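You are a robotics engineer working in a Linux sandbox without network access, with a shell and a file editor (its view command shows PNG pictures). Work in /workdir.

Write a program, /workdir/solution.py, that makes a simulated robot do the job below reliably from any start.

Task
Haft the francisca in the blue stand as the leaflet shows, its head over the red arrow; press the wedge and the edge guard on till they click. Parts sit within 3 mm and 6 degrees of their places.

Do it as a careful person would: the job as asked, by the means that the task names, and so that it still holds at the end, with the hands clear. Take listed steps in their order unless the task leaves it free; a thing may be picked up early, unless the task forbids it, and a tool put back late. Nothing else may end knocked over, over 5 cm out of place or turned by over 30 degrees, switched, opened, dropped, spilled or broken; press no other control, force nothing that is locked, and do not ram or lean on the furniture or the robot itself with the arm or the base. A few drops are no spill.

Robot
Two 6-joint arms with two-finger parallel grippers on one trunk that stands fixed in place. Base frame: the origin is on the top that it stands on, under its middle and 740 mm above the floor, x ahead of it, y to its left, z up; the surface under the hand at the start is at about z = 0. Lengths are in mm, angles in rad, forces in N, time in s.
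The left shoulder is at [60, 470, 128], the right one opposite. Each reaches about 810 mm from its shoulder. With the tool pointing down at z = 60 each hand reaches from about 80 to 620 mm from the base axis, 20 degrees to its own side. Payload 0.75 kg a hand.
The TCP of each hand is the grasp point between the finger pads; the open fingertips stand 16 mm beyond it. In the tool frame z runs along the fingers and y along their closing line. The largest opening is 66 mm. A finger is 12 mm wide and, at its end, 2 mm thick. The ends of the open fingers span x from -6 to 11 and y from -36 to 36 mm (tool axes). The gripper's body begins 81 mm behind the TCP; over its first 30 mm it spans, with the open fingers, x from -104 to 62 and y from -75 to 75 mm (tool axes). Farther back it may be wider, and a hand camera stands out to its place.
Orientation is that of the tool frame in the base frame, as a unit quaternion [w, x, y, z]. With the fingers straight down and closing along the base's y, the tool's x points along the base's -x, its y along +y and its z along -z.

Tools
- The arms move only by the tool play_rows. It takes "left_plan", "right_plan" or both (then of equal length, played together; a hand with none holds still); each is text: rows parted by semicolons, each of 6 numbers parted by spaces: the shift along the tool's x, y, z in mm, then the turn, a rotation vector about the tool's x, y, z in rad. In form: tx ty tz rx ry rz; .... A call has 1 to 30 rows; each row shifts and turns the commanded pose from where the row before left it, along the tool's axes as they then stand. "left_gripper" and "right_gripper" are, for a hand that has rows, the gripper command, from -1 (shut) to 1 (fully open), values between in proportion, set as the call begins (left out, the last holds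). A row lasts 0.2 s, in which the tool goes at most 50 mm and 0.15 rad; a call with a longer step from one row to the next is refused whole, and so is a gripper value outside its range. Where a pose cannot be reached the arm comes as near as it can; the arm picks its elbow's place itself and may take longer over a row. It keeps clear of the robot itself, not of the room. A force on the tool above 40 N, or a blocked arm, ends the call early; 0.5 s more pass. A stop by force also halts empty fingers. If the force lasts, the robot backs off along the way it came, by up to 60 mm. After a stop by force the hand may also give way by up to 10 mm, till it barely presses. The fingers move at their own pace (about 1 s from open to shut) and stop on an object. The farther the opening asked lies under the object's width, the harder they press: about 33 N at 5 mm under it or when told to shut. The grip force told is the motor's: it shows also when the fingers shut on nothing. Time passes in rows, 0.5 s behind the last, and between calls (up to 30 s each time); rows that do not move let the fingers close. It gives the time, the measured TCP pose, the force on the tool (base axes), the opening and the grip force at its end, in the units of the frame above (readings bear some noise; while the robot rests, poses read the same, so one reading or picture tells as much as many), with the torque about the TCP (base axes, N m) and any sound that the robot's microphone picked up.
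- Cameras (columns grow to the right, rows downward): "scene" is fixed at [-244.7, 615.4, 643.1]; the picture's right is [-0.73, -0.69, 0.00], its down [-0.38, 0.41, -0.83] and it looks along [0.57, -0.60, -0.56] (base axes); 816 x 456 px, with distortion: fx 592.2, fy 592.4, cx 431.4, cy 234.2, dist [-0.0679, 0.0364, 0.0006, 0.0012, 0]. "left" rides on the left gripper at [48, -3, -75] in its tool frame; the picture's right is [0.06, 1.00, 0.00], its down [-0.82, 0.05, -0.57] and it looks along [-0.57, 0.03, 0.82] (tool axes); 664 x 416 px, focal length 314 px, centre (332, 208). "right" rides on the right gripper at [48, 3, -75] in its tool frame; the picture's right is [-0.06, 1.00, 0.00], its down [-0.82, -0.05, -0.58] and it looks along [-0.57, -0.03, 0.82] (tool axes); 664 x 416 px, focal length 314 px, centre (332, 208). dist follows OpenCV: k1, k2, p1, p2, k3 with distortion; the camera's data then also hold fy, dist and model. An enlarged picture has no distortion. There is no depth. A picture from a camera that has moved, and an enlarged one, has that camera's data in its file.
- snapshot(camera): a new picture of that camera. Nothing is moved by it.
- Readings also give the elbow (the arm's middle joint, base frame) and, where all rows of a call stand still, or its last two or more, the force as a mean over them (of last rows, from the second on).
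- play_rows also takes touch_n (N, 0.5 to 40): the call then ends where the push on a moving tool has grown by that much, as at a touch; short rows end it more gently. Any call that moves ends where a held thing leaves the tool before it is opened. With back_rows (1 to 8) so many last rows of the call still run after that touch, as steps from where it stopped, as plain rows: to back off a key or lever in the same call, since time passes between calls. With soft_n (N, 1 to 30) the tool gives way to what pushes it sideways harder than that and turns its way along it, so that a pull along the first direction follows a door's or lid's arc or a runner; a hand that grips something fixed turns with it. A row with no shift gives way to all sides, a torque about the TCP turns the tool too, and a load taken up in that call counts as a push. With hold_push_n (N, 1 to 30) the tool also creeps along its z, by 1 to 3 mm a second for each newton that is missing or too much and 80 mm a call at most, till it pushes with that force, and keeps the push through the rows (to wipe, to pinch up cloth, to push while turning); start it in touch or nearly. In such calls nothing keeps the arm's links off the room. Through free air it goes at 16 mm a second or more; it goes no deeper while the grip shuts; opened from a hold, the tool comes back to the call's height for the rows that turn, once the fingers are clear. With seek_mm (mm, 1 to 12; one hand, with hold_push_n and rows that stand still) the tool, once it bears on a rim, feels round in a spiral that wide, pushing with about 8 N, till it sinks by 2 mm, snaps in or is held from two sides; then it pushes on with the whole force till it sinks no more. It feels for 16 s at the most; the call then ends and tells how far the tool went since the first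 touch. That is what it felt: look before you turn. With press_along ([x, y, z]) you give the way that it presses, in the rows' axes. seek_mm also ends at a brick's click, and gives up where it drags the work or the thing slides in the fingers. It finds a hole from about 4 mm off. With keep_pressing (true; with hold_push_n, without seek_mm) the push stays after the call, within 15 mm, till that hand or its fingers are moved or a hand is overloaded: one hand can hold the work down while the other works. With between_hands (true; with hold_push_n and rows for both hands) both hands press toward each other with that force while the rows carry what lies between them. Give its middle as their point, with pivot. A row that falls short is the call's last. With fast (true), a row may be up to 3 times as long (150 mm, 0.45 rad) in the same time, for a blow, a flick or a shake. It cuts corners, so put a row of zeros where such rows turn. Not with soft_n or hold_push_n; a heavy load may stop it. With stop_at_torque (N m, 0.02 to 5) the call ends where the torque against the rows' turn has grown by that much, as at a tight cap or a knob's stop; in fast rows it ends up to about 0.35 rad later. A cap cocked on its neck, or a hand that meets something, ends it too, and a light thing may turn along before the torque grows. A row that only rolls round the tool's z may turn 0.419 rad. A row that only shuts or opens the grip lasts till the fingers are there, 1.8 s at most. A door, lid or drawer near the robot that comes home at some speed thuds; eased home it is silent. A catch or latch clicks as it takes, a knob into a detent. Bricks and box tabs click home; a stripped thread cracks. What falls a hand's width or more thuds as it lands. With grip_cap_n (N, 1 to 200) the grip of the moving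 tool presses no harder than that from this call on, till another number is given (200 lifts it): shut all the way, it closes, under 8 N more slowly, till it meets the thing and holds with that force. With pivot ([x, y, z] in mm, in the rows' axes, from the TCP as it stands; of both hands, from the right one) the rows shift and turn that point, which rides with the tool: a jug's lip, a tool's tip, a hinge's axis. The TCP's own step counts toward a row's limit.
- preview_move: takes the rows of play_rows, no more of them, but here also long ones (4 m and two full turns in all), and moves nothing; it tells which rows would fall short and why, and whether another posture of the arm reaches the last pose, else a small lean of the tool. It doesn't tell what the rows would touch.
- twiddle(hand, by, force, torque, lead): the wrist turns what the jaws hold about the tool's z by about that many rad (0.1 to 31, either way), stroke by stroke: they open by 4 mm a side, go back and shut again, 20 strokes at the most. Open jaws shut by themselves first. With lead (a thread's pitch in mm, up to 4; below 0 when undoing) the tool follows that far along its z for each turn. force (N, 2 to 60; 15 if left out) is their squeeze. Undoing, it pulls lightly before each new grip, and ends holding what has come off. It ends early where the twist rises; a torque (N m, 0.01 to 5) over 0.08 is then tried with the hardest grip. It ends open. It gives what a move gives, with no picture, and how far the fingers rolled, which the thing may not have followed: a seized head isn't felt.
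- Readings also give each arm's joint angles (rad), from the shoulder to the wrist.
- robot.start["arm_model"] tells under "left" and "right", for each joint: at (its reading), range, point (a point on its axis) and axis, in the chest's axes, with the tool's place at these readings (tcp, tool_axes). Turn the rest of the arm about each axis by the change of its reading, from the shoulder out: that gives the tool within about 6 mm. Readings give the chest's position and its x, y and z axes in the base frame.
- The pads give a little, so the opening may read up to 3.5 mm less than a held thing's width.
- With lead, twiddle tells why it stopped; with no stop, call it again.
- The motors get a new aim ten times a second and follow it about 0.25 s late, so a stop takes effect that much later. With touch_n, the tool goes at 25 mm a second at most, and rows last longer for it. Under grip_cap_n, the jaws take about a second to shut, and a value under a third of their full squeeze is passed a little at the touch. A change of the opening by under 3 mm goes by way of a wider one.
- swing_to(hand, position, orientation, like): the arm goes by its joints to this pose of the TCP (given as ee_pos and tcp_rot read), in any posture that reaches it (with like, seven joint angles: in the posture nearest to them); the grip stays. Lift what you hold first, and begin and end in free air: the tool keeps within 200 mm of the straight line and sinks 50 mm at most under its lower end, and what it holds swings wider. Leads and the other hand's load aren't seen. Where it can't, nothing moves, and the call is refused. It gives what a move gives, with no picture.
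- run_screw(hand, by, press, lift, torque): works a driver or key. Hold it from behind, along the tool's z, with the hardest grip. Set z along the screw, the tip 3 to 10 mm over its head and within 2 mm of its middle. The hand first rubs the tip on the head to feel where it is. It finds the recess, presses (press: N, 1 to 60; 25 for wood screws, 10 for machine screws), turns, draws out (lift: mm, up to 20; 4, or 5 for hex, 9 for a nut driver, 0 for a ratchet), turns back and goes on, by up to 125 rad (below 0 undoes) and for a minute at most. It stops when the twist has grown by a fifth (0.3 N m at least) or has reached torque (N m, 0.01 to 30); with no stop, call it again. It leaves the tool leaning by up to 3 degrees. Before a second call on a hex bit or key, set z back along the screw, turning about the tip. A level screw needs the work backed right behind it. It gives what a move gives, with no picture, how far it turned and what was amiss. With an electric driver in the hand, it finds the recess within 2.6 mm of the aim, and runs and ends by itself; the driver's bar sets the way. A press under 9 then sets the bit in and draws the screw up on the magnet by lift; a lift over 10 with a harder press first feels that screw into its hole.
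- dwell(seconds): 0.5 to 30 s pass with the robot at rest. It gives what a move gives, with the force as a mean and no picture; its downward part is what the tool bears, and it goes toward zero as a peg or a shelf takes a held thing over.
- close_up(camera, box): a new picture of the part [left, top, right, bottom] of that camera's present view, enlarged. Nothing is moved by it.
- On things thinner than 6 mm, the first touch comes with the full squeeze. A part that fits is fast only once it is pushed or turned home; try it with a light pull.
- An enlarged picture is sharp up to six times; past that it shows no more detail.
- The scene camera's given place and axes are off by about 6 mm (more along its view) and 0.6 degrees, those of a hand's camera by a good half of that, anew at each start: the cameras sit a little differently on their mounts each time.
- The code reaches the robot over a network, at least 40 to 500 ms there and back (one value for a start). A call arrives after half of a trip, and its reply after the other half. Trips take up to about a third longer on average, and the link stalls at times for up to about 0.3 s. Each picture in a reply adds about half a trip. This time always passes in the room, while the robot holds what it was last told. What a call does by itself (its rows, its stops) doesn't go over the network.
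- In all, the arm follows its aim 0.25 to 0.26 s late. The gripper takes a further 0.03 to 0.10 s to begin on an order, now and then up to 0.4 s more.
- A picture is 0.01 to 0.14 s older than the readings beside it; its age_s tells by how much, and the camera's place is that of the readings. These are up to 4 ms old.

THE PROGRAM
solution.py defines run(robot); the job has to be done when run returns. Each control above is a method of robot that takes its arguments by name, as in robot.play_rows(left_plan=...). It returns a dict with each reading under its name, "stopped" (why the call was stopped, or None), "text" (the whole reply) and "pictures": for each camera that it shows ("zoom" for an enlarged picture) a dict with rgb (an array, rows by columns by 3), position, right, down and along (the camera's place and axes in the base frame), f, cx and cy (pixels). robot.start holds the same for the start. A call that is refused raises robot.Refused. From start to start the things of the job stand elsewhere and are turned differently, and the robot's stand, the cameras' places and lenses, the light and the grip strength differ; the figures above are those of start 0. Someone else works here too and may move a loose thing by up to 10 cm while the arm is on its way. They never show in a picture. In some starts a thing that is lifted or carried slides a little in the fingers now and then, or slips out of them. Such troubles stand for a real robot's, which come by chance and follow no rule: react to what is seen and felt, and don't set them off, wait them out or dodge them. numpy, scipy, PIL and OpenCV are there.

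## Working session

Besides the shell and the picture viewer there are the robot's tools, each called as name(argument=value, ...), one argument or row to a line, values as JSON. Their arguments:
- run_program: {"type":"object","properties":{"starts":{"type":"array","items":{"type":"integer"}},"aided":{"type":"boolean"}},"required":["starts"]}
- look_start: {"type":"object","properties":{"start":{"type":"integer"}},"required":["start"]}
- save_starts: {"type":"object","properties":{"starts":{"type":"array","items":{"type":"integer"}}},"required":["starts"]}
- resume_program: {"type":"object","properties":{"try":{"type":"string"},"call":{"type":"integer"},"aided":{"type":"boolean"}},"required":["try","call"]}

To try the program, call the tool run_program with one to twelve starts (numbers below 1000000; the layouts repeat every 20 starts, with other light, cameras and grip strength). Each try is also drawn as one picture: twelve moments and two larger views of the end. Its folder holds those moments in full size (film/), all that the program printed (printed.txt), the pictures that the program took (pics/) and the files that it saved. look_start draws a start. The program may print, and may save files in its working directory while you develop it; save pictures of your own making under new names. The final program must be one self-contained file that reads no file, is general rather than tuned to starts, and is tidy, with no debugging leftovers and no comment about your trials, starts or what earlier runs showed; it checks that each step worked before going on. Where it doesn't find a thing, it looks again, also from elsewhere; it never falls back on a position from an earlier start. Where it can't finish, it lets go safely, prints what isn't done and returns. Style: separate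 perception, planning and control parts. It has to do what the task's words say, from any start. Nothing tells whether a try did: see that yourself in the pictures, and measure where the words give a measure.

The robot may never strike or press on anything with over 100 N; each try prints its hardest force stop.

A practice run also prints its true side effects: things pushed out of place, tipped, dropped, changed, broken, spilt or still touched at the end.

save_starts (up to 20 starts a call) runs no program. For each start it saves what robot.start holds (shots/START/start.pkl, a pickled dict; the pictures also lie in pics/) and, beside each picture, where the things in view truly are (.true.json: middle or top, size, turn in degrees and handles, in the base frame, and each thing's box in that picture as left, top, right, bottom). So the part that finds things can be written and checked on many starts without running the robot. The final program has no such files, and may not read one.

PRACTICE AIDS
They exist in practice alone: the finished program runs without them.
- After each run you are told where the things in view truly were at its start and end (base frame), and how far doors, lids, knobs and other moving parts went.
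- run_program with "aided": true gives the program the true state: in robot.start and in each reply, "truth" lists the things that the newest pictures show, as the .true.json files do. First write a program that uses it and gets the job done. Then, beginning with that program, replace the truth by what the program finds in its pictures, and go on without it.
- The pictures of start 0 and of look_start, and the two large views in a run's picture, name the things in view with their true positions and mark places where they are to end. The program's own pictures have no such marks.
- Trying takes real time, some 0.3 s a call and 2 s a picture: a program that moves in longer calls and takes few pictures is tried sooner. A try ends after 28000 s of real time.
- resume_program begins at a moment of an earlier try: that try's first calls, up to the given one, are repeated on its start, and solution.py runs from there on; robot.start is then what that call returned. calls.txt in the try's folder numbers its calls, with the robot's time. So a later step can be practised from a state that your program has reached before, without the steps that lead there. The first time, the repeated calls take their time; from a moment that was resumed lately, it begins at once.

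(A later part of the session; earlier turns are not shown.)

```bash
cd /workdir; ls; ls dev dev/src; wc -l dev/src/*.py; cat dev/mk.sh; cat solution.py; cat dev/full.py
```

```text
dev
pics
runs
shots
solution.py
start0
dev:
__pycache__
a.txt
b.txt
bp.py
colours.pkl
d17.pkl
drops.py
dump.py
dv.py
e1.py
e10.py
e11.py
e12.py
e13.py
e14.py
e15.py
e16.py
e17.py
e18.py
e19.py
e2.py
e20.py
e21.py
e3.py
e4.py
e40.py
e5.py
e6.py
e7.py
e8.py
e9.py
ex.py
full.py
kin0.py
lag.py
lib.py
log0.py
mk.sh
mont.py
ov.py
pb.py
rp.py
shape.py
sm.sh
src
sub.py
t1.py
t10.py
t11.py
t12.py
t13.py
t14.py
t15.py
t16.py
t17.py
t18.py
t19.py
t2.pkl
t2.py
t20.py
t21.py
t22.py
t23.py
t24.py
t25.py
t26.py
t27.py
t28.py
t29.py
t3.py
t30.py
t31.py
t32.py
t4.pkl
t4.py
t40.py
t41.py
t42.py
t43.py
t44.py
t45.py
t46.py
t5.pkl
t5.py
t50.py
t51.py
t52.py
t53.py
t54.py
t6.py
t60.py
t61.py
t62.py
t63.py
t64.py
t65.py
t66.py
t67.py
t68.py
t69.py
t7.py
t70.py
t71.py
t72.py
t73.py
t74.py
t75.py
t8.py
t9.py
vw.py
xp.py

dev/src:
a_geom.py
b_mesh.py
c_models.py
d_fit.py
d_paint.py
e_world.py
f_eyes.py
f_find.py
g_plan.py
h_grasp.py
i_search.py
k_control.py
l_survey.py
m_handle.py
n_job.py
   171 dev/src/a_geom.py
    73 dev/src/b_mesh.py
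   174 dev/src/c_models.py
   315 dev/src/d_fit.py
   134 dev/src/d_paint.py
   244 dev/src/e_world.py
    88 dev/src/f_eyes.py
   403 dev/src/f_find.py
   150 dev/src/g_plan.py
   307 dev/src/h_grasp.py
    67 dev/src/i_search.py
   148 dev/src/k_control.py
   103 dev/src/l_survey.py
   351 dev/src/m_handle.py
    82 dev/src/n_job.py
  2810 total
#!/bin/bash
cat > /workdir/solution.py <<EOT
import sys
sys.path.insert(0,'/workdir/dev')
def run(robot):
    import $1
    $1.main(robot)
EOT
import sys
sys.path.insert(0,'/workdir/dev')
def run(robot):
    import drops
    drops.main(robot)
"""dev runner: the real job with logging"""
from dv import *
import lib,traceback
LOG=None; N=[0]; T0=time.time(); LIMIT=2700
def log(*a): print(*a,file=LOG,flush=True)
def wrap(cls,name,before=None,after=None):
    f=getattr(cls,name)
    def g(self,*a,**k):
        ctx=before(self,*a,**k) if before else None
        r=f(self,*a,**k)
        if after: after(self,r,ctx,*a,**k)
        return r
    setattr(cls,name,g)
def pic(name,views,bodies,w):
    ims=[overlay(v,bodies,w.known_parts()+w.fixtures,count=200) for v in views]; N[0]+=1
    ims=[cv2.resize(i,(664,416),interpolation=cv2.INTER_AREA) for i in ims]
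    if len(ims)>2: ims=[np.vstack([a,b]) for a,b in zip(ims[:2],ims[2:]+[0*ims[0]])]
    cv2.imwrite('o%03d_%s.jpg'%(N[0],name),np.hstack(ims)[:,:,::-1]); return N[0]
def ms(c): a,b,t=c.miss(); return 'short %.1f off %.1f turn %.1f'%(a,b,t/DEG)
TR={}
def tr(r,p):
    """estimate less truth"""
    c=apply(p.t,p.mesh.middle); T=[t for t in r.last.get('truth',[]) if p.kind==t['name'].split()[-1]]
    if not T: return ''
    t=min(T,key=lambda t:np.linalg.norm(c-t['centre'])); y=np.arctan2(p.t[1,0],p.t[0,0])/DEG; tilt=angle_between(p.t[:3,2],Z*np.sign(p.t[2,2]))/DEG
    return 'E%s y%.0f t%.0f/%s'%((c-t['centre']).round(1),(y-t['yaw']+90)%180-90,tilt,t['tilt'])
def instrument(r):
    def m_after(e,f,ctx,views,bodies,nodes):
        if not nodes: return
        k=pic(bodies[0].kind,views,bodies+e.world.fixtures,e.world)
        log('   fit',k,*['%s %s %s'%(b.kind,np.array([f.support(b,v) for v in views]),tr(r,b)) for b,t in zip(bodies,ctx[0]) if not b.fitted or b is bodies[0].base],'L %.2f'%likeness(f,bodies[0],e.world.bodies()),'arm',*['%.1f/%.1f'%(distance(t,a.t)[0],distance(t,a.t)[1]/DEG) for a,t in zip(e.world.arms.values(),ctx[1]) if a.node in f.free])
    wrap(Eyes,'measure',lambda e,v,b,n:([x.t for x in b],[a.t for a in e.world.arms.values()]),m_after)
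    bl0=lib.blind_line
    def bl(fit,views,part,bases,point,way):
        x=bl0(fit,views,part,bases,point,way); log('   blind',x,[(round(fit.found(v,[part],point,120)),round(fit.found(v,bases,point,70))) for v in views]); return x
    lib.blind_line=bl
    wrap(Eyes,'locate_hand',lambda e,s,v:e.world.arms[s].t,lambda e,x,c,s,v:log('  locate',s,x,G(c,e.world.arms[s].t)))
    wrap(Finder,'identify',None,lambda f,x,c,paint,pt,v:log('  identify',paint,pt.round(),len(v),x))
    wrap(Survey,'search',None,lambda s,x,c:log(' found',*['\n    %s %s %s'%(p.kind,P(p.t),tr(r,p)) for p in s.world.parts if not p.fitted and p.kind not in PLACES],'stand',P(s.world.stand.t),'call',r.n))
    wrap(Arm,'travel',lambda a,*g:r.n,lambda a,x,c,*g:log('  travel',a.side,P(a.state.t).round(),'err %.1f'%min(distance(t,a.state.t)[0] for t in g),'call',r.n))
    def h_before(h):
        c=h.carry; log('CARRY',h.part.kind,h.side,'cost %.1f'%c.cost,'spot',None if c.spot is None else P(c.spot),'w %.0f open %.0f back %.0f'%(c.width,c.opening,c.back),'grasp',P(c.grasp),'call',r.n,'t',r.last.get('clock'))
    wrap(Handler,'run',h_before)
    wrap(Handler,'take',lambda h:h.part.t@h.carry.grasp,lambda h,x,c:log('  take',G(c,h.arm.state.t),'width',h.arm.state.width))
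    def ch(h,x,c,v): log('   hold',pic('hold',v,[h.part],h.world) if len(v)==1 else '',round(likeness(Fit(v,[h.part],[],(1.2,),h.world.bodies()),h.part,h.world.bodies()),2),G(c,h.part.t),h.arm.state.width,tr(r,h.part))
    wrap(Handler,'check_hold',lambda h,v:h.part.t,ch)
    wrap(Handler,'measure',None,lambda h,x,c,g:log('  measure gate',g,ms(h.carry),'lean %.0f'%(distance(pose(),h.carry.lean)[1]/DEG)))
    wrap(Handler,'advance',None,lambda h,x,c,e,s:log('  advance',e,x,ms(h.carry),h.arm.state.force))
    wrap(Handler,'work_loose',lambda h,s:ms(h.carry),lambda h,x,c,s:log('  LOOSE',c,'->',x,ms(h.carry)))
    wrap(Handler,'press',lambda h,*a:r.n,lambda h,x,c,*a:log('  press',r.n-c,ms(h.carry),h.arm.state.force,h.world.sounds))
    wrap(Handler,'inspect',None,lambda h,x,c:log('  inspect',x,ms(h.carry),'twists',np.array([p.twist()/DEG for p in h.world.fitted_parts()+[h.part]]).round(1)))
    wrap(Handler,'align',lambda h,g:r.n,lambda h,x,c,g:log('  aligned',r.n-c,ms(h.carry)))
    def adv(j):
        j.k=getattr(j,'k',0)+1
        if time.time()-T0>LIMIT: raise KeyboardInterrupt
        pickle.dump((j.k,r.n,j.world,j.eyes.samples,j.prepared,{h:(a.joints,a.aim,a.aim_known) for h,a in j.arms.items()},r.start['pictures'] if 0 else {c:{**p,'rgb':np.zeros_like(p['rgb'])} for c,p in r.start['pictures'].items()}),open('state%02d.pkl'%j.k,'wb')); log('STATE',j.k,'call',r.n)
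    wrap(Job,'advance',adv)
    def att(j,action):
        def f():
            try: action()
            except Trouble: raise
            except Exception: log(traceback.format_exc()); print('EXC'); raise
        return att0(j,f)
    att0=Job.attempt; Job.attempt=att
    tinit=Trouble.__init__
    def ti(self,*a): log('  !! TROUBLE',*a,'call',r.n); Exception.__init__(self,*a)
    Trouble.__init__=ti
def main(robot):
    global LOG,T0
    T0=time.time()
    os.system('cp -r /workdir/dev/src src'); LOG=open('dev.txt','w'); r=Rec(robot); instrument(r); t0=time.time(); c0=time.process_time()
    resume=open('/workdir/dev/resume.txt').read().strip() if os.path.exists('/workdir/dev/resume.txt') else ''
    try:
        if resume:
            k,n,w,samples,prep,arms,lens=pickle.load(open(resume,'rb')); r.n=n; r.start=dict(r.start,pictures=lens)
            w.keep_outs=WIDE_KEEP_OUTS; j=Job.__new__(Job); j.k=k-1; j.world=w; j.eyes=Eyes(r,w); j.eyes.samples=samples; j.arms={h:Arm(r,w,h) for h in HANDS}; j.prepared=prep
            for h,a in j.arms.items(): a.joints,a.aim,a.aim_known=arms[h]
            j.survey=Survey(w,j.eyes,j.arms); j.survey.calibrated=True; j.troubles=collections.Counter(); j.planner=Planner(w)
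            lib.Job=lambda robot:j
        lib.run(r)
    except BaseException: traceback.print_exc(file=sys.stdout)
    print('calls',r.n,'real',round(time.time()-t0),'cpu',round(time.process_time()-c0))
```

```bash
cd /workdir; cat dev/src/n_job.py
```

```text
# ======================================================================================
# The job
# ======================================================================================

class Job:
    """Takes the parts in the leaflet's order, till all are fitted or the troubles are too many."""

    MOST_CARRIES, MOST_TROUBLES, MOST_REPEATS = 40, 16, 4

    def __init__(self, robot):
        reading = robot.dwell(seconds=1.0)
        pictures = {side: robot.snapshot(camera=side)["pictures"][side] for side in HANDS}
        self.world = world = World(reading, {**pictures, "scene": robot.start["pictures"]["scene"]})
        self.eyes, self.arms = Eyes(robot, world), {side: Arm(robot, world, side) for side in HANDS}
        self.survey, self.planner = Survey(world, self.eyes, self.arms), Planner(world)
        self.prepared, self.troubles = False, collections.Counter()
        for side in HANDS:
            self.eyes.find_mount(side, self.eyes.view(side, pictures[side]))

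    def pending(self):
        return [part for part in self.world.parts if not part.fitted]

    def attempt(self, action):
        """Does a step, and tells whether it worked. Whatever goes wrong, the robot must still be made safe."""
        try:
            action()
        except Exception as trouble:
            print("Trouble:", trouble)
            self.troubles[str(trouble)] += 1
            return False
        return True

    def next_carry(self):
        """At first the moves that clear the way for any part, then those for the part whose turn it is."""
        for part in [] if self.prepared else self.pending():
            self.planner.choose_ring(part)
            carry = self.planner.next_carry(part)
            if carry and carry.spot is not None:
                return carry
        self.prepared, part = True, self.pending()[0]
        self.planner.choose_ring(part)
        for self.world.keep_outs in (WIDE_KEEP_OUTS, TIGHT_KEEP_OUTS):
            carry = self.planner.next_carry(part)
            if carry:
                return carry
        part.known = False
        raise Trouble("no hand can take the %s from where it lies" % part.kind)

    def advance(self):
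        """Finds what is missing and does one carry, which ends with empty hands."""
        if not self.survey.calibrated:
            self.survey.explore()
        for part in self.pending():
            if not part.known:
                self.survey.find_again(part)
        handler = Handler(self.world, self.eyes, self.arms, self.planner, self.next_carry())
        for action in (handler.run, handler.recover, handler.recover, handler.abandon):
            if self.attempt(action):
                break

    def assemble(self):
        for _ in range(self.MOST_CARRIES):
            counts = self.troubles.values()
            if not self.pending() or sum(counts) >= self.MOST_TROUBLES or max(counts, default=0) >= self.MOST_REPEATS:
                break
            self.attempt(self.advance)

    def finish(self):
        """Takes the hands away and tells what is left to do."""
        for side in HANDS:
            self.attempt(functools.partial(make_room, self.arms, side))
        left = [part.kind for part in self.world.parts
                if not part.fitted or part.kind in ("haft", "head") and abs(part.twist()) > 6 * DEG]
        print("Not done: " + ", ".join(left) if left else "The francisca is hafted.")


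def run(robot):
    job = Job(robot)
    job.assemble()
    job.finish()
```

```bash
cd /workdir; cat dev/src/m_handle.py
```

```text
class Handler:
    """Does one carry: picks the part up, takes it to its goal, lets go and checks the outcome."""

    LAG = 7.0

    def __init__(self, world, eyes, arms, planner, carry):
        self.world, self.eyes, self.arms, self.planner, self.carry = world, eyes, arms, planner, carry
        self.part, self.side, self.arm = carry.part, carry.side, arms[carry.side]
        self.pinch, self.watched, self.likeness, self.heard = carry.grasp, False, np.inf, len(world.sounds)
        self.picks, self.first_width = [(carry.side, carry.part.t @ carry.symmetry @ carry.grasp)], carry.width

    def run(self):
        make_room(self.arms, self.side)
        if self.pick():
            if self.carry.spot is None:
                self.fit()
            else:
                self.set_down()

    def solids(self):
        return self.world.solids([self.part])

    def lose(self, why):
        self.part.put(self.part.t)
        self.part.known = self.part.examined = False
        raise Trouble("the %s %s" % (self.part.kind, why))

    # Picking up

    def sight(self, view):
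        """Measures the part where it lies in a view of the hand's own camera."""
        part, before = self.part, self.arm.state.t
        fit = self.eyes.measure([view], [part], [part.node])
        if likeness(fit, part, self.world.bodies()) < 0.55 or fit.support(part) < 0.35:
            self.arm.state.node.t = before
            self.lose("is not where it was thought to be")
        self.eyes.learn(fit)

    def examine(self):
        """Looks at a tube end on, since from the side it can hardly be told how its oval is turned."""
        part = self.part
        end = max(apply(part.t, np.outer((1, -1), Z) * part.mesh.high), key=lambda point: point[2])
        tools = viewpoints(self.arm.state, [end], self.world.solids(), along=part.t[:3, 2], ranges=(150, 190, 240))
        self.arm.travel(*tools[:6])
        view = self.eyes.zoom(self.side, apply(part.t, part.mesh.v), 25)
        upright = abs(part.t[2, 2]) > np.cos(DEG)
        part.put(part.t, mm=[3, 3, 0.5 if upright else 2], deg=[0.5, 0.5, 12] if upright else 8)
        best_guess([view], part, rolls(part), self.world.bodies())
        self.sight(view)
        part.put(part.t, mm=[2, 2, 0.5 if upright else 2], deg=[0.5, 0.5, 0.8] if upright else 1.5)
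        part.examined = True

    def pick(self):
        """Takes the part and lifts it. Returns False where a close look calls for another plan."""
        part, arm, carry = self.part, self.arm, self.carry
        part.relabel(carry.symmetry)
        start, solids = part.t, self.planner.solids_at_turn(part) if carry.spot is None else self.solids()

        def as_planned():
            return (distance(start, part.t)[1] < 20 * DEG
                    and carry.pick_room(part.t, solids)[1] < carry.pick_room(start, solids)[1] + 4)

        arm.grip(carry.opening)
        if part.kind in TUBES and not part.examined:
            self.examine()
            if not as_planned():
                return False
        arm.travel(carry.pick_corners(part.t)[0])
        self.sight(self.eyes.view(self.side))
        if not as_planned():
            return False
        if distance(arm.state.t, carry.pick_corners(part.t)[0])[0] > 6:
            arm.go(carry.pick_corners(part.t)[0])
        arm.go(part.t @ carry.grasp @ pose(-22 * Z))
        self.sight(self.eyes.view(self.side))
        self.take()
        arm.go(shifted(arm.state.t, (carry.back + 20) * Z), 5.0 if part.kind in PLACES else 10.0, free=False)
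        self.check_hold([self.eyes.view(self.side)])
        return True

    def take(self):
        part, arm, carry = self.part, self.arm, self.carry
        tool, part.examined = part.t @ self.pinch, False
        arm.go(tool @ pose(-8 * Z), 10.0)
        arm.go(tool, 6.0)
        arm.settle(tool, 1.2, 2)
        arm.grip(0)
        if not max(carry.width - 5, SHUT) < arm.state.width < carry.width + (2 if part.kind in TUBES else 5):
            self.lose("is not between the fingers as it should be")
        arm.state.hold(part)
        carry.grasp, self.first_width = inv(part.node.t), arm.state.width

    def check_hold(self, views):
        """Finds how the part lies in the fingers, looking farther afield unless it shows as well as before."""
        part, others, single = self.part, self.world.bodies(), len(views) == 1
        score = likeness(Fit(views, [part], [part.node], (5, 2.5, 1.2), others), part, others)
        if score < (0.7 if single else self.likeness - 0.06):
            score = best_guess(views, part, slips(part, self.arm.state.t), others, favour=0.15 if single else 0.03)
        self.likeness, self.carry.grasp = np.inf if single else score, inv(part.node.t)
        if score < 0.35:
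            raise Trouble("the %s cannot be made out in the fingers" % part.kind)

    # Setting down

    def set_down(self):
        """Puts the part on the carry's spot, or on another one if the grasp does not suit that."""
        part, arm, carry = self.part, self.arm, self.carry
        for _ in range(3):
            suits = carry.spot is not None and carry.place_room(self.solids())[0] > LEAST_ROOM
            if not suits and not self.planner.find_spot(carry):
                raise Trouble("there is no spot for the " + part.kind)
            if distance(arm.state.t, carry.tool(carry.hover))[0] < 12:
                break
            arm.travel(carry.tool(carry.hover))
            self.check_hold([self.eyes.view(self.side)])
        arm.go(carry.tool(8), 10.0)
        self.press(4.0, -1, -15)
        self.release()
        part.put(carry.spot, mm=[3, 3, 1], deg=[0.5, 0.5, 3])
        part.moves += 1
        self.sight(self.eyes.view(self.side))

    def press(self, lag, start, end):
        """Goes on in short steps, toward the goal and past it, till the part lags this far behind, strays or clicks."""
        for short in np.arange(start, end, -4.0):
            self.arm.follow([self.carry.tool(short)], 3.0, free=False)
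            reached, off, _ = self.carry.miss()
            if reached - short > lag or off > 8 or self.clicked():
                return

    def clicked(self):
        sounds = [sound for sound in self.world.sounds[self.heard:] if sound in ("snap", "pop")]
        return self.part.kind in CLICKING and sounds[-1:] == ["snap"]

    def release(self):
        with contextlib.suppress(Trouble):
            self.arm.relax()
        self.arm.state.let_go()
        self.back_off(max(self.arm.state.width, self.carry.width - 1) + 11)

    def back_off(self, opening):
        self.arm.grip(opening)
        self.arm.go(self.arm.state.t @ pose(-self.carry.back * Z), 12.0)

    # Fitting

    def watch(self, across=None):
        """Brings the other hand's camera to where it sees the part's way in from another side."""
        other = self.arms[OTHER[self.side]]
        with contextlib.suppress(Trouble):
            other.travel(*watch_tools(other.state, self.carry, self.solids(), across)[:6])
            self.watched = True
            self.eyes.locate_hand(other.side, self.eyes.view(other.side))

    def views(self, points):
        """The hand's own view, and enlarged ones of these points from the watching hand and the scene camera."""
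        cameras = [OTHER[self.side]] * self.watched + ["scene"]
        return [self.eyes.view(self.side)] + [self.eyes.zoom(camera, points, 30) for camera in cameras]

    def measure(self, gate):
        """Measures the part in the fingers against the things that it goes on."""
        part, carry, bases = self.part, self.carry, self.world.fitted_parts()
        points = np.vstack([carry.mouth(carry.goal(gate + d)) for d in (-20, 30)])
        views, nodes = self.views(points), [body.node for body in [part] + bases]
        if part.kind in OVALS and self.first_width - self.arm.state.width > 1.2:
            part.doubt_twist(15)
        elif part.kind in TUBES:
            part.doubt_twist(3.5)
        self.eyes.measure(views, bases, [])
        self.check_hold(views[:2])
        fit = self.eyes.measure(views, [part] + bases, nodes)
        blind = blind_line(fit, views, part, bases + self.world.fixtures, points.mean(0), carry.out)
        if blind is not None and self.watched:
            views[1:] = [view.freeze(Node(view.t, 1.5, 0.3)) for view in views[1:]]
            self.watch(blind)
            views.append(self.eyes.zoom(OTHER[self.side], points, 30))
            self.eyes.measure(views, bases, [])
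            fit = self.eyes.measure(views, [part] + bases, nodes)
        self.eyes.learn(fit)
        if part.kind == "guard" and spine_evidence(part, views[1:2]) < -0.5:
            part.relabel(HALF_TURNS[2])
        carry.grasp = inv(part.node.t)
        self.check_room()

    def check_room(self):
        if self.carry.choose_lean(self.solids()) < 1:
            raise Trouble("the %s does not lie in the fingers as it should" % self.part.kind)

    def align(self, gate):
        """Holds the part just before an opening, and corrects it till it is seen to be in line."""
        carry = self.carry
        for _ in range(4):
            tool = carry.tool(gate + 14)
            self.arm.go(tool, 8.0)
            self.measure(gate)
            shift, turn = distance(tool, carry.tool(gate + 14))
            if shift < 3 and turn < 3 * DEG:
                break
        for count, short in enumerate((9, 5, 12, 8, 4, 10, 6, 3)):
            _, off, turn = carry.miss()
            if off < 1.0 + 0.2 * count and turn < (2 + 0.3 * count) * DEG:
                return
            self.arm.go(carry.tool(gate + short), 5.0)
        raise Trouble("the %s cannot be brought in line" % self.part.kind)

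    def advance(self, end, speed):
        """Moves the part along its way in, and tells whether it got to the end."""
        carry = self.carry
        for _ in range(10):
            short = max(carry.miss()[0] - 40, end)
            self.arm.go(carry.tool(short), speed, free=False)
            if carry.miss()[0] - short > self.LAG and not self.work_loose(max(carry.miss()[0] - self.LAG - 4, end)):
                return False
            if short == end and carry.miss()[0] - end <= self.LAG:
                return True
        return False

    def work_loose(self, short):
        """Circles a part that has caught under a light push, an oval also twisted either way, till it gets there."""
        part, carry = self.part, self.carry
        circle = turn_onto(Z, carry.out) @ rot_z(np.arange(17) * np.pi / 4) @ X * np.r_[np.linspace(1.5, 4, 16), 0][:, None]
        for twist in (0, 6, -12, 6) if part.kind in OVALS else (0,):
            part.node.t = part.node.prior = part.node.t @ pose(rot=rot_z(twist * DEG))
            carry.grasp = inv(part.node.t)
            self.arm.follow(shifted(carry.tool(short), circle), 1.5, free=False)
            if carry.miss()[0] - short <= self.LAG:
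                return True
        return False

    def enter(self):
        """Threads the part through its openings, and tells whether it got to just short of its seat."""
        for gate in self.carry.gates:
            if gate != self.carry.gates[0] and not self.advance(gate + 22, 12.0):
                return False
            for _ in range(3):
                self.align(gate)
                if self.advance(max(gate - 12, 10), 4.0):
                    break
            else:
                return False
        return self.part.kind in CLICKING or self.advance(7, 12.0)

    def withdraw(self):
        short, off, _ = self.carry.miss()
        if short < self.carry.hover - 10 and off < 15:
            self.arm.go(shifted(self.arm.state.t, (self.carry.hover - short) * self.carry.out), 8.0, free=False)

    def press_home(self, effort):
        """Presses the part onto its seat, and tells whether it got there."""
        if self.part.kind in CLICKING:
            self.press(16 + 8 * effort, -1, -45)
            return self.clicked()
        self.press(4 + 4 * effort, -1, -25)
        return True

    def straighten(self):
        """Swings the head to where it belongs, by the guard that is fast on it."""
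        head = self.part.base
        if self.part.kind == "guard" and abs(head.twist()) > 1.5 * DEG:
            head.node.t = head.node.prior = head.node.t @ pose(rot=rot_z(-head.twist()))
            self.arm.go(self.carry.tool(0), 4.0, free=False)

    def inspect(self):
        """Measures the part on its base, and tells whether it is there at all."""
        part, bodies = self.part, [self.part] + self.world.fitted_parts()
        views = self.views(apply(part.seat(), part.mesh.v[part.mesh.v[:, 2] < 100]))
        part.mount()
        self.eyes.measure(views, bodies[1:], [])
        best_guess(views, part, misfits(part), bodies, favour=0.12 if part.kind == "haft" else 0.05)
        if part.kind == "guard":
            part.base.node.t = part.base.node.t @ part.node.prior @ inv(part.home)
            part.mount()
        fit = self.eyes.measure(views, bodies, [body.node for body in bodies])
        if likeness(fit, part, bodies) > 0.55:
            self.eyes.learn(fit)
            return True
        part.mount()
        return self.clicked()

    def sits(self, leeway):
        part, short = self.part, self.carry.miss()[0]
        if part.kind in CLICKING:
            return self.clicked() and (part.kind == "wedge" or abs(part.base.twist()) < (2.5 + leeway) * DEG)
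        return abs(short) < 2 + leeway / 2 and abs(part.twist()) < ((4 if part.kind in TUBES else 2.5) + leeway) * DEG

    def verify(self):
        """Checks that the part sits as it should, and takes it again to set it right if it does not."""
        part, carry = self.part, self.carry
        for count in range(4):
            if not self.inspect():
                self.lose("is not to be seen in its place")
            if self.sits(count):
                return part.accept()
            if count < 3:
                self.arm.travel(part.t @ self.pinch @ pose(-carry.back * Z))
                self.take()
                if not self.clicked():
                    self.arm.go(carry.tool(max(carry.miss()[0], 0) + 4), 4.0, free=False)
                    self.advance(5, 6.0)
                    self.press_home(count + 1)
                self.straighten()
                self.release()
        part.fitted = self.clicked()
        raise Trouble("the %s does not go home" % part.kind)

    def fit(self):
        self.check_room()
        self.withdraw()
        self.arm.travel(self.carry.tool(self.carry.hover))
        self.watch()
        for effort in range(3):
            if self.enter() and self.press_home(effort) or self.carry.threaded():
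                self.straighten()
                self.release()
                return self.verify()
        raise Trouble("the %s catches on its way in" % self.part.kind)

    # After trouble

    def recover(self):
        """Leaves the hand empty and clear, with the part put down, fitted after all, or noted as missing."""
        part, arm, carry = self.part, self.arm, self.carry
        part.failed_picks += self.picks
        self.picks = []
        if arm.state.held:
            arm.grip(0)
        if arm.state.held and arm.state.width >= SHUT and not self.clicked() and not carry.threaded():
            if carry.spot is None:
                self.withdraw()
            make_room(self.arms, self.side)
            self.set_down()
        elif arm.state.held:
            in_line = carry.spot is None and carry.miss()[1] < 15
            self.release()
            part.known = False
            if in_line:
                self.verify()
        elif distance(arm.state.t, part.t @ self.pinch)[0] < carry.back - 10:
            self.back_off(carry.opening)

    def abandon(self):
        """As a last resort, lowers the part straight down till it rests on something and lets go."""
        part, height = self.part, apply(self.part.t, self.part.mesh.v)[:, 2].min()
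        if self.arm.state.held:
            self.carry.spot = shifted(part.t, -height * Z)
            with contextlib.suppress(Trouble):
                self.press(4.0, height, -15)
            self.release()
            part.known = False
```

```bash
cd /workdir; cat dev/src/h_grasp.py
```

```text
LEAST_ROOM = 2.0


def pinches(kind):
    """Where the pads may hold a part: point, closing direction, width, how deep in the jaws, cost."""
    if kind == "head":
        return ([((x, 0, 28), Y, 17.9 - 0.124 * x, deep, abs(x - 44) / 15 + (6 - deep) / 10)
                 for x in (44, 50, 56) for deep in (0, 3, 6)] + [((40, 0, 25), Z, 26, deep, 2.0) for deep in (-4, 0)])
    if kind == "wedge":
        return ([((0, 0, 37), Y, 6.3, 0, 0.0)]
                + [((0, y, 36), X, 20, deep, 1.0 - deep / 8) for y in (-4, 0, 4) for deep in (-5, 0)])
    if kind == "guard":
        return ([((x, 0, z), Y, 14.8, 0, abs(x) / 15 + z / 10) for x in (-20, 0, 20) for z in (0, 5)]
                + [((x, y, 0), Z, 27.6, 0, 2.0 + abs(x) / 15) for x in (-20, 0, 20) for y in (-4, 4)])
    a, b = MESHES[kind].high[:2] if kind != "haft" else (15, 10.9)
    spots = {"haft": [(z, deep, abs(z - 150) / 40 + (8 - deep) / 10) for z in (90, 120, 150, 180, 228) for deep in (8, 2)],
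             "ring": [(s * z, deep, cost) for z, deep, cost in ((4.3, 1, 0), (4.5, 0, 0.8), (5.8, 0, 2.5)) for s in (1, -1)],
             "collar": [(z, deep, abs(z) / 12 + (2 - deep) / 2) for z in (-9, -3, 3, 9) for deep in (2, -1)],
             "grip": [(z, deep, abs(z) / 30 + (5 - deep) / 5) for z in (-36, -18, 0, 18, 36) for deep in (5, 0)]}[kind]
    rolling = {"haft": 8.0, "ring": 0.0}.get(kind, 3.0)
    return [((0, 0, z), rot_z(turn)[:, 0], 2 * np.hypot(a * np.cos(turn), b * np.sin(turn)), deep,
             cost + rolling * np.sin(2 * turn) ** 6 + 0.8 * np.sin(2 * turn) ** 2 + 0.2 * np.cos(turn) ** 2)
            for turn in np.arange(12) * 15 * DEG for z, deep, cost in spots]


@functools.cache
def grasps(kind):
    """Tool poses in a part's frame at which it can be held, with their widths and costs."""
    quarter = np.array([0, 12, 24, 34, 45, 55, 68, 80] + [37] * (kind == "ring"))
    angles = np.unique(np.r_[quarter, 180 - quarter, 180 + quarter, 360 - quarter, 90, 270] % 360) * DEG
    tools, widths, costs = [], [], []
    for point, closing, width, deep, cost in pinches(kind):
        for y in (closing, -closing):
            x = Z if abs(y[2]) < 0.9 else X
            tools.append(pose(point, np.c_[x, y, cross(x, y)] @ rot_y(angles)) @ pose(deep * Z - PAD))
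            widths += [width] * len(angles)
            costs += [cost] * len(angles)
    tools, widths, costs = np.vstack(tools), np.array(widths), np.array(costs)
    fits = hand_clearance(tools, widths + 7, SOLIDS[kind]) > 1.5
    return tools[fits], widths[fits], costs[fits]


def crowding(room):
    """The cost of working with this much room."""
    return np.where(room < LEAST_ROOM, np.inf, np.maximum(18 - room, 0) / 6 + np.maximum(6 - room, 0) * 1.5)


def awkwardness(q):
    return np.where(joint_room(q) < 0, np.inf, np.maximum(0.25 - joint_room(q), 0) * 4)


def screen(side, tools, opening, solids):
    """The cost of each tool pose taken by itself."""
    cost = awkwardness(inverse(side, tools))
    able = np.isfinite(cost)
    if able.any():
        cost[able] += crowding(hand_clearance(tools[able], opening[able], solids, True))
    return cost


def way_room(side, corners, opening, solids):
    """The least room on the tool's straight ways from corner to corner, and their cost."""
    q = inverse(side, np.vstack([line(a, b, 12) for a, b in zip(corners, corners[1:])]))
    room = arm_clearance(side, q, opening, solids, fine=True).min() if smooth(q) else -FAR
    return room, awkwardness(q).max() + crowding(room)


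class Carry:
    """A hand, its grasp of a part (as turned by one of its symmetries) and the goal: a spot, or else its seat."""

    def __init__(self, part, spot, side=None, symmetry=None, grasp=None, width=0.0):
        self.part, self.spot, self.side, self.symmetry, self.grasp, self.width = part, spot, side, symmetry, grasp, width
        self.opening, self.back, self.lean, self.cost = OPEN, 0.0, pose(), np.inf

    @property
    def gates(self):
        return self.part.gates if self.spot is None else []

    @property
    def hover(self):
        return (self.gates or [10.0])[0] + 30

    @property
    def out(self):
        """The direction from which the part comes to its goal."""
        return self.goal(1)[:3, 3] - self.goal(0)[:3, 3]

    def goal(self, short):
        """The part's pose this far short of its goal."""
        return self.part.seat(short) if self.spot is None else shifted(self.spot, short * Z)

    def tool(self, short):
        return self.goal(short) @ (self.lean if short < min(self.gates, default=0) - 15 else pose()) @ self.grasp

    def mouth(self, t):
        """Points of the part's leading end, for a pose of it."""
        return apply(t, [(x, 0, self.part.mesh.low[2]) for x in ((-40, 40) if self.part.kind == "guard" else (0,))])

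    def miss(self):
        """How far the part is short of its goal, how far its leading end is off the way there, and its turn."""
        goal, out = self.goal(0), self.out
        shifts = self.mouth(self.part.t) - self.mouth(goal)
        return shifts.mean(0) @ out, np.linalg.norm(cross(shifts, out), axis=1).max(), distance(goal, self.part.t)[1]

    def threaded(self):
        """Whether the part is so far on its tight stretch of the haft that drawing it back could pull the haft out."""
        short, off, _ = self.miss()
        return self.part.kind in ("head", *TUBES) and self.spot is None and short < self.gates[-1] - 18 and off < 10

    def pick_corners(self, start):
        tool = start @ self.grasp
        return [tool @ pose(-self.back * Z), tool, shifted(tool, (self.back + 20) * Z)]

    def place_corners(self):
        return [self.tool(self.hover), self.tool(max(min(self.gates, default=0) - 16, 0)), self.tool(0),
                self.tool(0) @ pose(-self.back * Z)]

    def pick_room(self, start, solids):
        return way_room(self.side, self.pick_corners(start), self.opening, solids)

    def place_room(self, solids):
        return way_room(self.side, self.place_corners(), self.width + 10, solids)

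    def choose_approach(self, start, solids):
        """Settles how wide the hand opens and from how far it comes. Returns the cost of the whole carry."""
        found = [(np.inf, 0.0, OPEN)]
        for self.back, cost in ((50.0, 0.0), (28.0, 1.0)):
            cost += self.place_room(solids)[1] if min(found)[0] > 3 else np.inf
            for self.opening, extra in ((self.width + 22, 0.0), (self.width + 11, 0.7)) if cost < np.inf else ():
                found.append((cost + extra + self.pick_room(start, solids)[1], self.back, self.opening))
        cost, self.back, self.opening = min(found)
        return cost

    def choose_lean(self, solids):
        """Lets a ring lean within its play where that gives the hand more room. Returns the room."""
        found = []
        for angle in (0, 2, -2, 4, -4) if self.part.kind == "ring" and self.gates else (0,):
            self.lean = pose(rot=exp_rot(self.grasp[:3, 1] * angle * DEG))
            room = self.place_room(solids)[0]
            found.append((min(room, 12) - abs(angle) / 2, room, self.lean))
        _, room, self.lean = max(found, key=first)
        return room


def distrust(part, side, tools):
    """The cost of picking a part up much as in a carry that has failed."""
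    return sum(1.5 * ((tools[..., :3, :3] * tool[:3, :3]).sum((-2, -1)) > 2.85)
               * (np.linalg.norm(tools[..., :3, 3] - tool[:3, 3], axis=-1) < 35)
               for hand, tool in part.failed_picks if hand == side)


def plan_carry(part, start, spot, solids, limit=np.inf):
    """The best hand and grasp that pick a part up at start and take it to a spot or its seat, or None."""
    (tools, widths, costs), options, blank = grasps(part.kind), [], Carry(part, spot)
    for side in HANDS:
        picks = costs + awkwardness(inverse(side, start @ tools)) + distrust(part, side, start @ tools)
        able = np.nonzero((picks < limit) & ((start @ tools)[:, 2, 2] < -0.1))[0]
        picks[able] += screen(side, start @ tools[able], widths[able] + 10, solids)
        able = able[picks[able] < limit]
        for symmetry in SYMMETRIES[part.kind]:
            holds = symmetry @ tools[able]
            cost = picks[able] + screen(side, blank.goal(0) @ holds, widths[able] + 10, solids)
            cost += awkwardness(inverse(side, blank.goal(blank.hover) @ holds))
            options += [(c, side, symmetry, i) for c, i in zip(cost, able) if c < limit]
    best = None
    for rough, side, symmetry, i in sorted(options, key=first)[:60]:
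        if best and rough > best.cost + 0.5:
            break
        carry = Carry(part, spot, side, symmetry, symmetry @ tools[i], widths[i])
        carry.cost = costs[i] + distrust(part, side, start @ tools[i]) + carry.choose_approach(start @ symmetry, solids)
        if carry.cost < (best.cost if best else limit):
            best = carry
    return best


class Planner:
    """Chooses the next thing to carry: a part to its seat, or one that is awkward or in the way to a better spot."""

    EASY = 5.5
    STAGES = {"haft": [LYING], "ring": [UPRIGHT], "grip": [UPRIGHT], "collar": [UPRIGHT],
              "head": [LYING, LYING.T], "wedge": [LYING], "guard": [UPRIGHT, ON_END]}

    def __init__(self, world):
        self.world = world

    def later(self, part):
        return self.world.parts[self.world.parts.index(part) + 1:]

    def solids_at_turn(self, part, but=None):
        """The solids as they will stand when a part's turn has come."""
        earlier = self.world.parts[:self.world.parts.index(part)]
        return (self.world.fixed_solids() + [s for p in earlier for s in p.solids(p.t if p.fitted else p.seat())]
                + [s for p in self.later(part) if p is not but for s in p.solids()])

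    def direct(self, part, start=None, but=None, limit=np.inf):
        return plan_carry(part, part.t if start is None else start, None, self.solids_at_turn(part, but), limit)

    def blockers(self, part):
        """The later parts that lie on a part or on its way into its seat."""
        poses = [*shifted(part.t, np.outer(np.arange(8, 70, 8), Z)), *line(part.seat(part.gates[0] + 30), part.seat())]
        points = apply(np.array(poses), PART_POINTS[part.kind]).reshape(-1, 3)
        return [other for other in self.later(part) if other.kind not in PLACES and clearance(points, other.solids()) < 3]

    def spots(self, part, solids):
        """Some free spots of the table within easy reach, those near the part first."""
        world, grid = self.world, spread(40, 560, -440, 440, 25, 27, 45)
        room = distances(grid, solids, 110.0)
        reach = np.min([np.abs(np.linalg.norm(grid - SHOULDER[side], axis=1) - 400) for side in HANDS], 0)
        merit = np.minimum(room, 60 + part.mesh.radius) - np.maximum(reach - 50, 0) / 2 - np.linalg.norm(grid - part.t[:3, 3], axis=1) / 30
        able = (room > 30) & (world.ground(grid) == 0) & (np.linalg.norm(grid - world.stand.t[:3, 3], axis=1) > 140)
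        found = []
        for spot in grid[able][np.argsort(-merit[able])]:
            if len(found) < 8 and all(np.linalg.norm(spot - other) > 80 for other in found):
                found.append(spot * [1, 1, 0])
        return found

    def set_downs(self, part, rests):
        """Poses in which a part can be set down on the table."""
        yaws = np.array([0, 90, 45, 135, 180, 270, 225, 315])[:8 if part.kind in PLACES else 4] * DEG
        solids = [solid for solid in self.world.solids([part]) if solid is not TABLE]
        for spot, rest, yaw in itertools.product(self.spots(part, solids), rests, yaws):
            rot = rot_z(yaw) @ rest
            t = pose(spot - rot @ part.mesh.middle * [1, 1, 0] - (part.mesh.v @ rot[2]).min() * Z, rot)
            points = apply(t, PART_POINTS[part.kind])
            if clearance(points, solids) > 10 and points[:, 0].min() > -20:
                yield t

    def staging(self, part, limit=np.inf):
        """The carry to a spot from which the part is easiest to fit, if both moves cost less than limit."""
        best, solids = None, self.world.solids([part])
        for count, spot in enumerate(self.set_downs(part, self.STAGES[part.kind])):
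            carry = plan_carry(part, part.t, spot, solids, limit)
            onward = carry and self.direct(part, spot, limit=limit)
            if onward:
                best, limit = carry, max(carry.cost, onward.cost)
            if best and limit < self.EASY - 2.5 + count / 8:
                break
        return best

    def find_spot(self, carry):
        """Gives a carry a spot that suits the grasp as it is: in a steady pose, or else as the part is held."""
        part, solids = carry.part, self.world.solids([carry.part])
        steady = [rest @ symmetry[:3, :3] for rest in self.STAGES[part.kind] for symmetry in SYMMETRIES[part.kind]]
        for rests, drop in ((steady, 0), (steady, 6), ([part.t[:3, :3]], 0), (steady, 14), ([part.t[:3, :3]], 14)):
            for spot in self.set_downs(part, rests):
                carry.spot = shifted(spot, drop * Z)
                if carry.place_room(solids)[0] > 5:
                    return True
        return False

    def choose_ring(self, part):
        """Gives the first of the rings' seats to the ring that is easier to fit there."""
        for other in self.later(part):
            if other.kind == part.kind:
                costs = [self.direct(part, t, other) for t in (part.t, other.t)]
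                if costs[1] and (not costs[0] or costs[1].cost < costs[0].cost - 0.5):
                    for name in ("node", "chain", "examined", "moves"):
                        vars(part)[name], vars(other)[name] = vars(other)[name], vars(part)[name]

    def next_carry(self, part):
        """The carry that brings a part nearer to its seat, or None."""
        direct, blockers = self.direct(part), self.blockers(part)
        cost = direct.cost if direct else np.inf
        if cost < self.EASY and not blockers:
            return direct
        near = [other for other in self.later(part) if other.kind not in PLACES and other not in blockers
                and min(clearance(t[None, :3, 3], other.solids(), 200.0) for t in (part.t, part.seat())) < 160]
        blockers += [other for other in near if self.direct(part, but=other, limit=cost - 1.5)]
        for other in blockers + [part] + (near if direct is None else []):
            carry = other.moves < 2 + 2 * (direct is None) and self.staging(other, cost - 1 if other is part else np.inf)
            if carry:
                return carry
        return direct


def camera_tools(arm, target, ranges, pitches, headings):
    """Tool poses from which a hand's camera has the target a little above the finger tips' line."""
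    rots = tool_rot(*np.array(list(itertools.product(headings, pitches))).T)
    sight = arm.mount.t[:3, :3] @ unit([0, -0.2, 1])
    return np.vstack([pose(target - rots @ (arm.mount.t[:3, 3] + r * sight), rots) for r in ranges])


def viewpoints(arm, sights, solids, across=None, along=None, rise=0.0, ranges=(190, 240, 300)):
    """Tool poses for looking at some points, best first: clear, across or along a line, and from high enough."""
    target, side = np.mean(sights, 0), arm.side
    tools = camera_tools(arm, target, ranges, np.arange(35, 101, 13) * DEG, np.arange(-180, 180, 15) * DEG)
    q = inverse(side, tools)
    tools, q = tools[joint_room(q) > 0.05], q[joint_room(q) > 0.05]
    if not len(q):
        return []
    room = arm_clearance(side, q, OPEN, solids)
    tools, q, room = tools[room > 18], q[room > 18], room[room > 18]
    if not len(q):
        return []
    eyes = (tools @ arm.mount.t)[:, :3, 3]
    rays = np.array(sights)[None] - eyes[:, None]
    between = eyes[:, None, None] + rays[:, :, None] * np.linspace(0.2, 0.85, 14)[:, None]
    spans = np.linalg.norm(target - eyes, axis=1)
    cost = 4 * (clearance(between, [solid for solid in solids if solid is not UNSEEN_THINGS]) < 3).mean(1)
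    cost += (FAR - room) / 12 + spans / 300 + awkwardness(q) + 0.1 * np.abs(q - arm.posture).sum(1)
    cost += 6 * np.maximum(rise - (eyes - target)[:, 2] / spans, 0) * (rise > 0)
    for direction, weight in ((across, 3), (along, -4)):
        if direction is not None:
            cost += weight * ((target - eyes) @ unit(direction) / spans) ** 2
    return list(tools[np.argsort(cost)])
```

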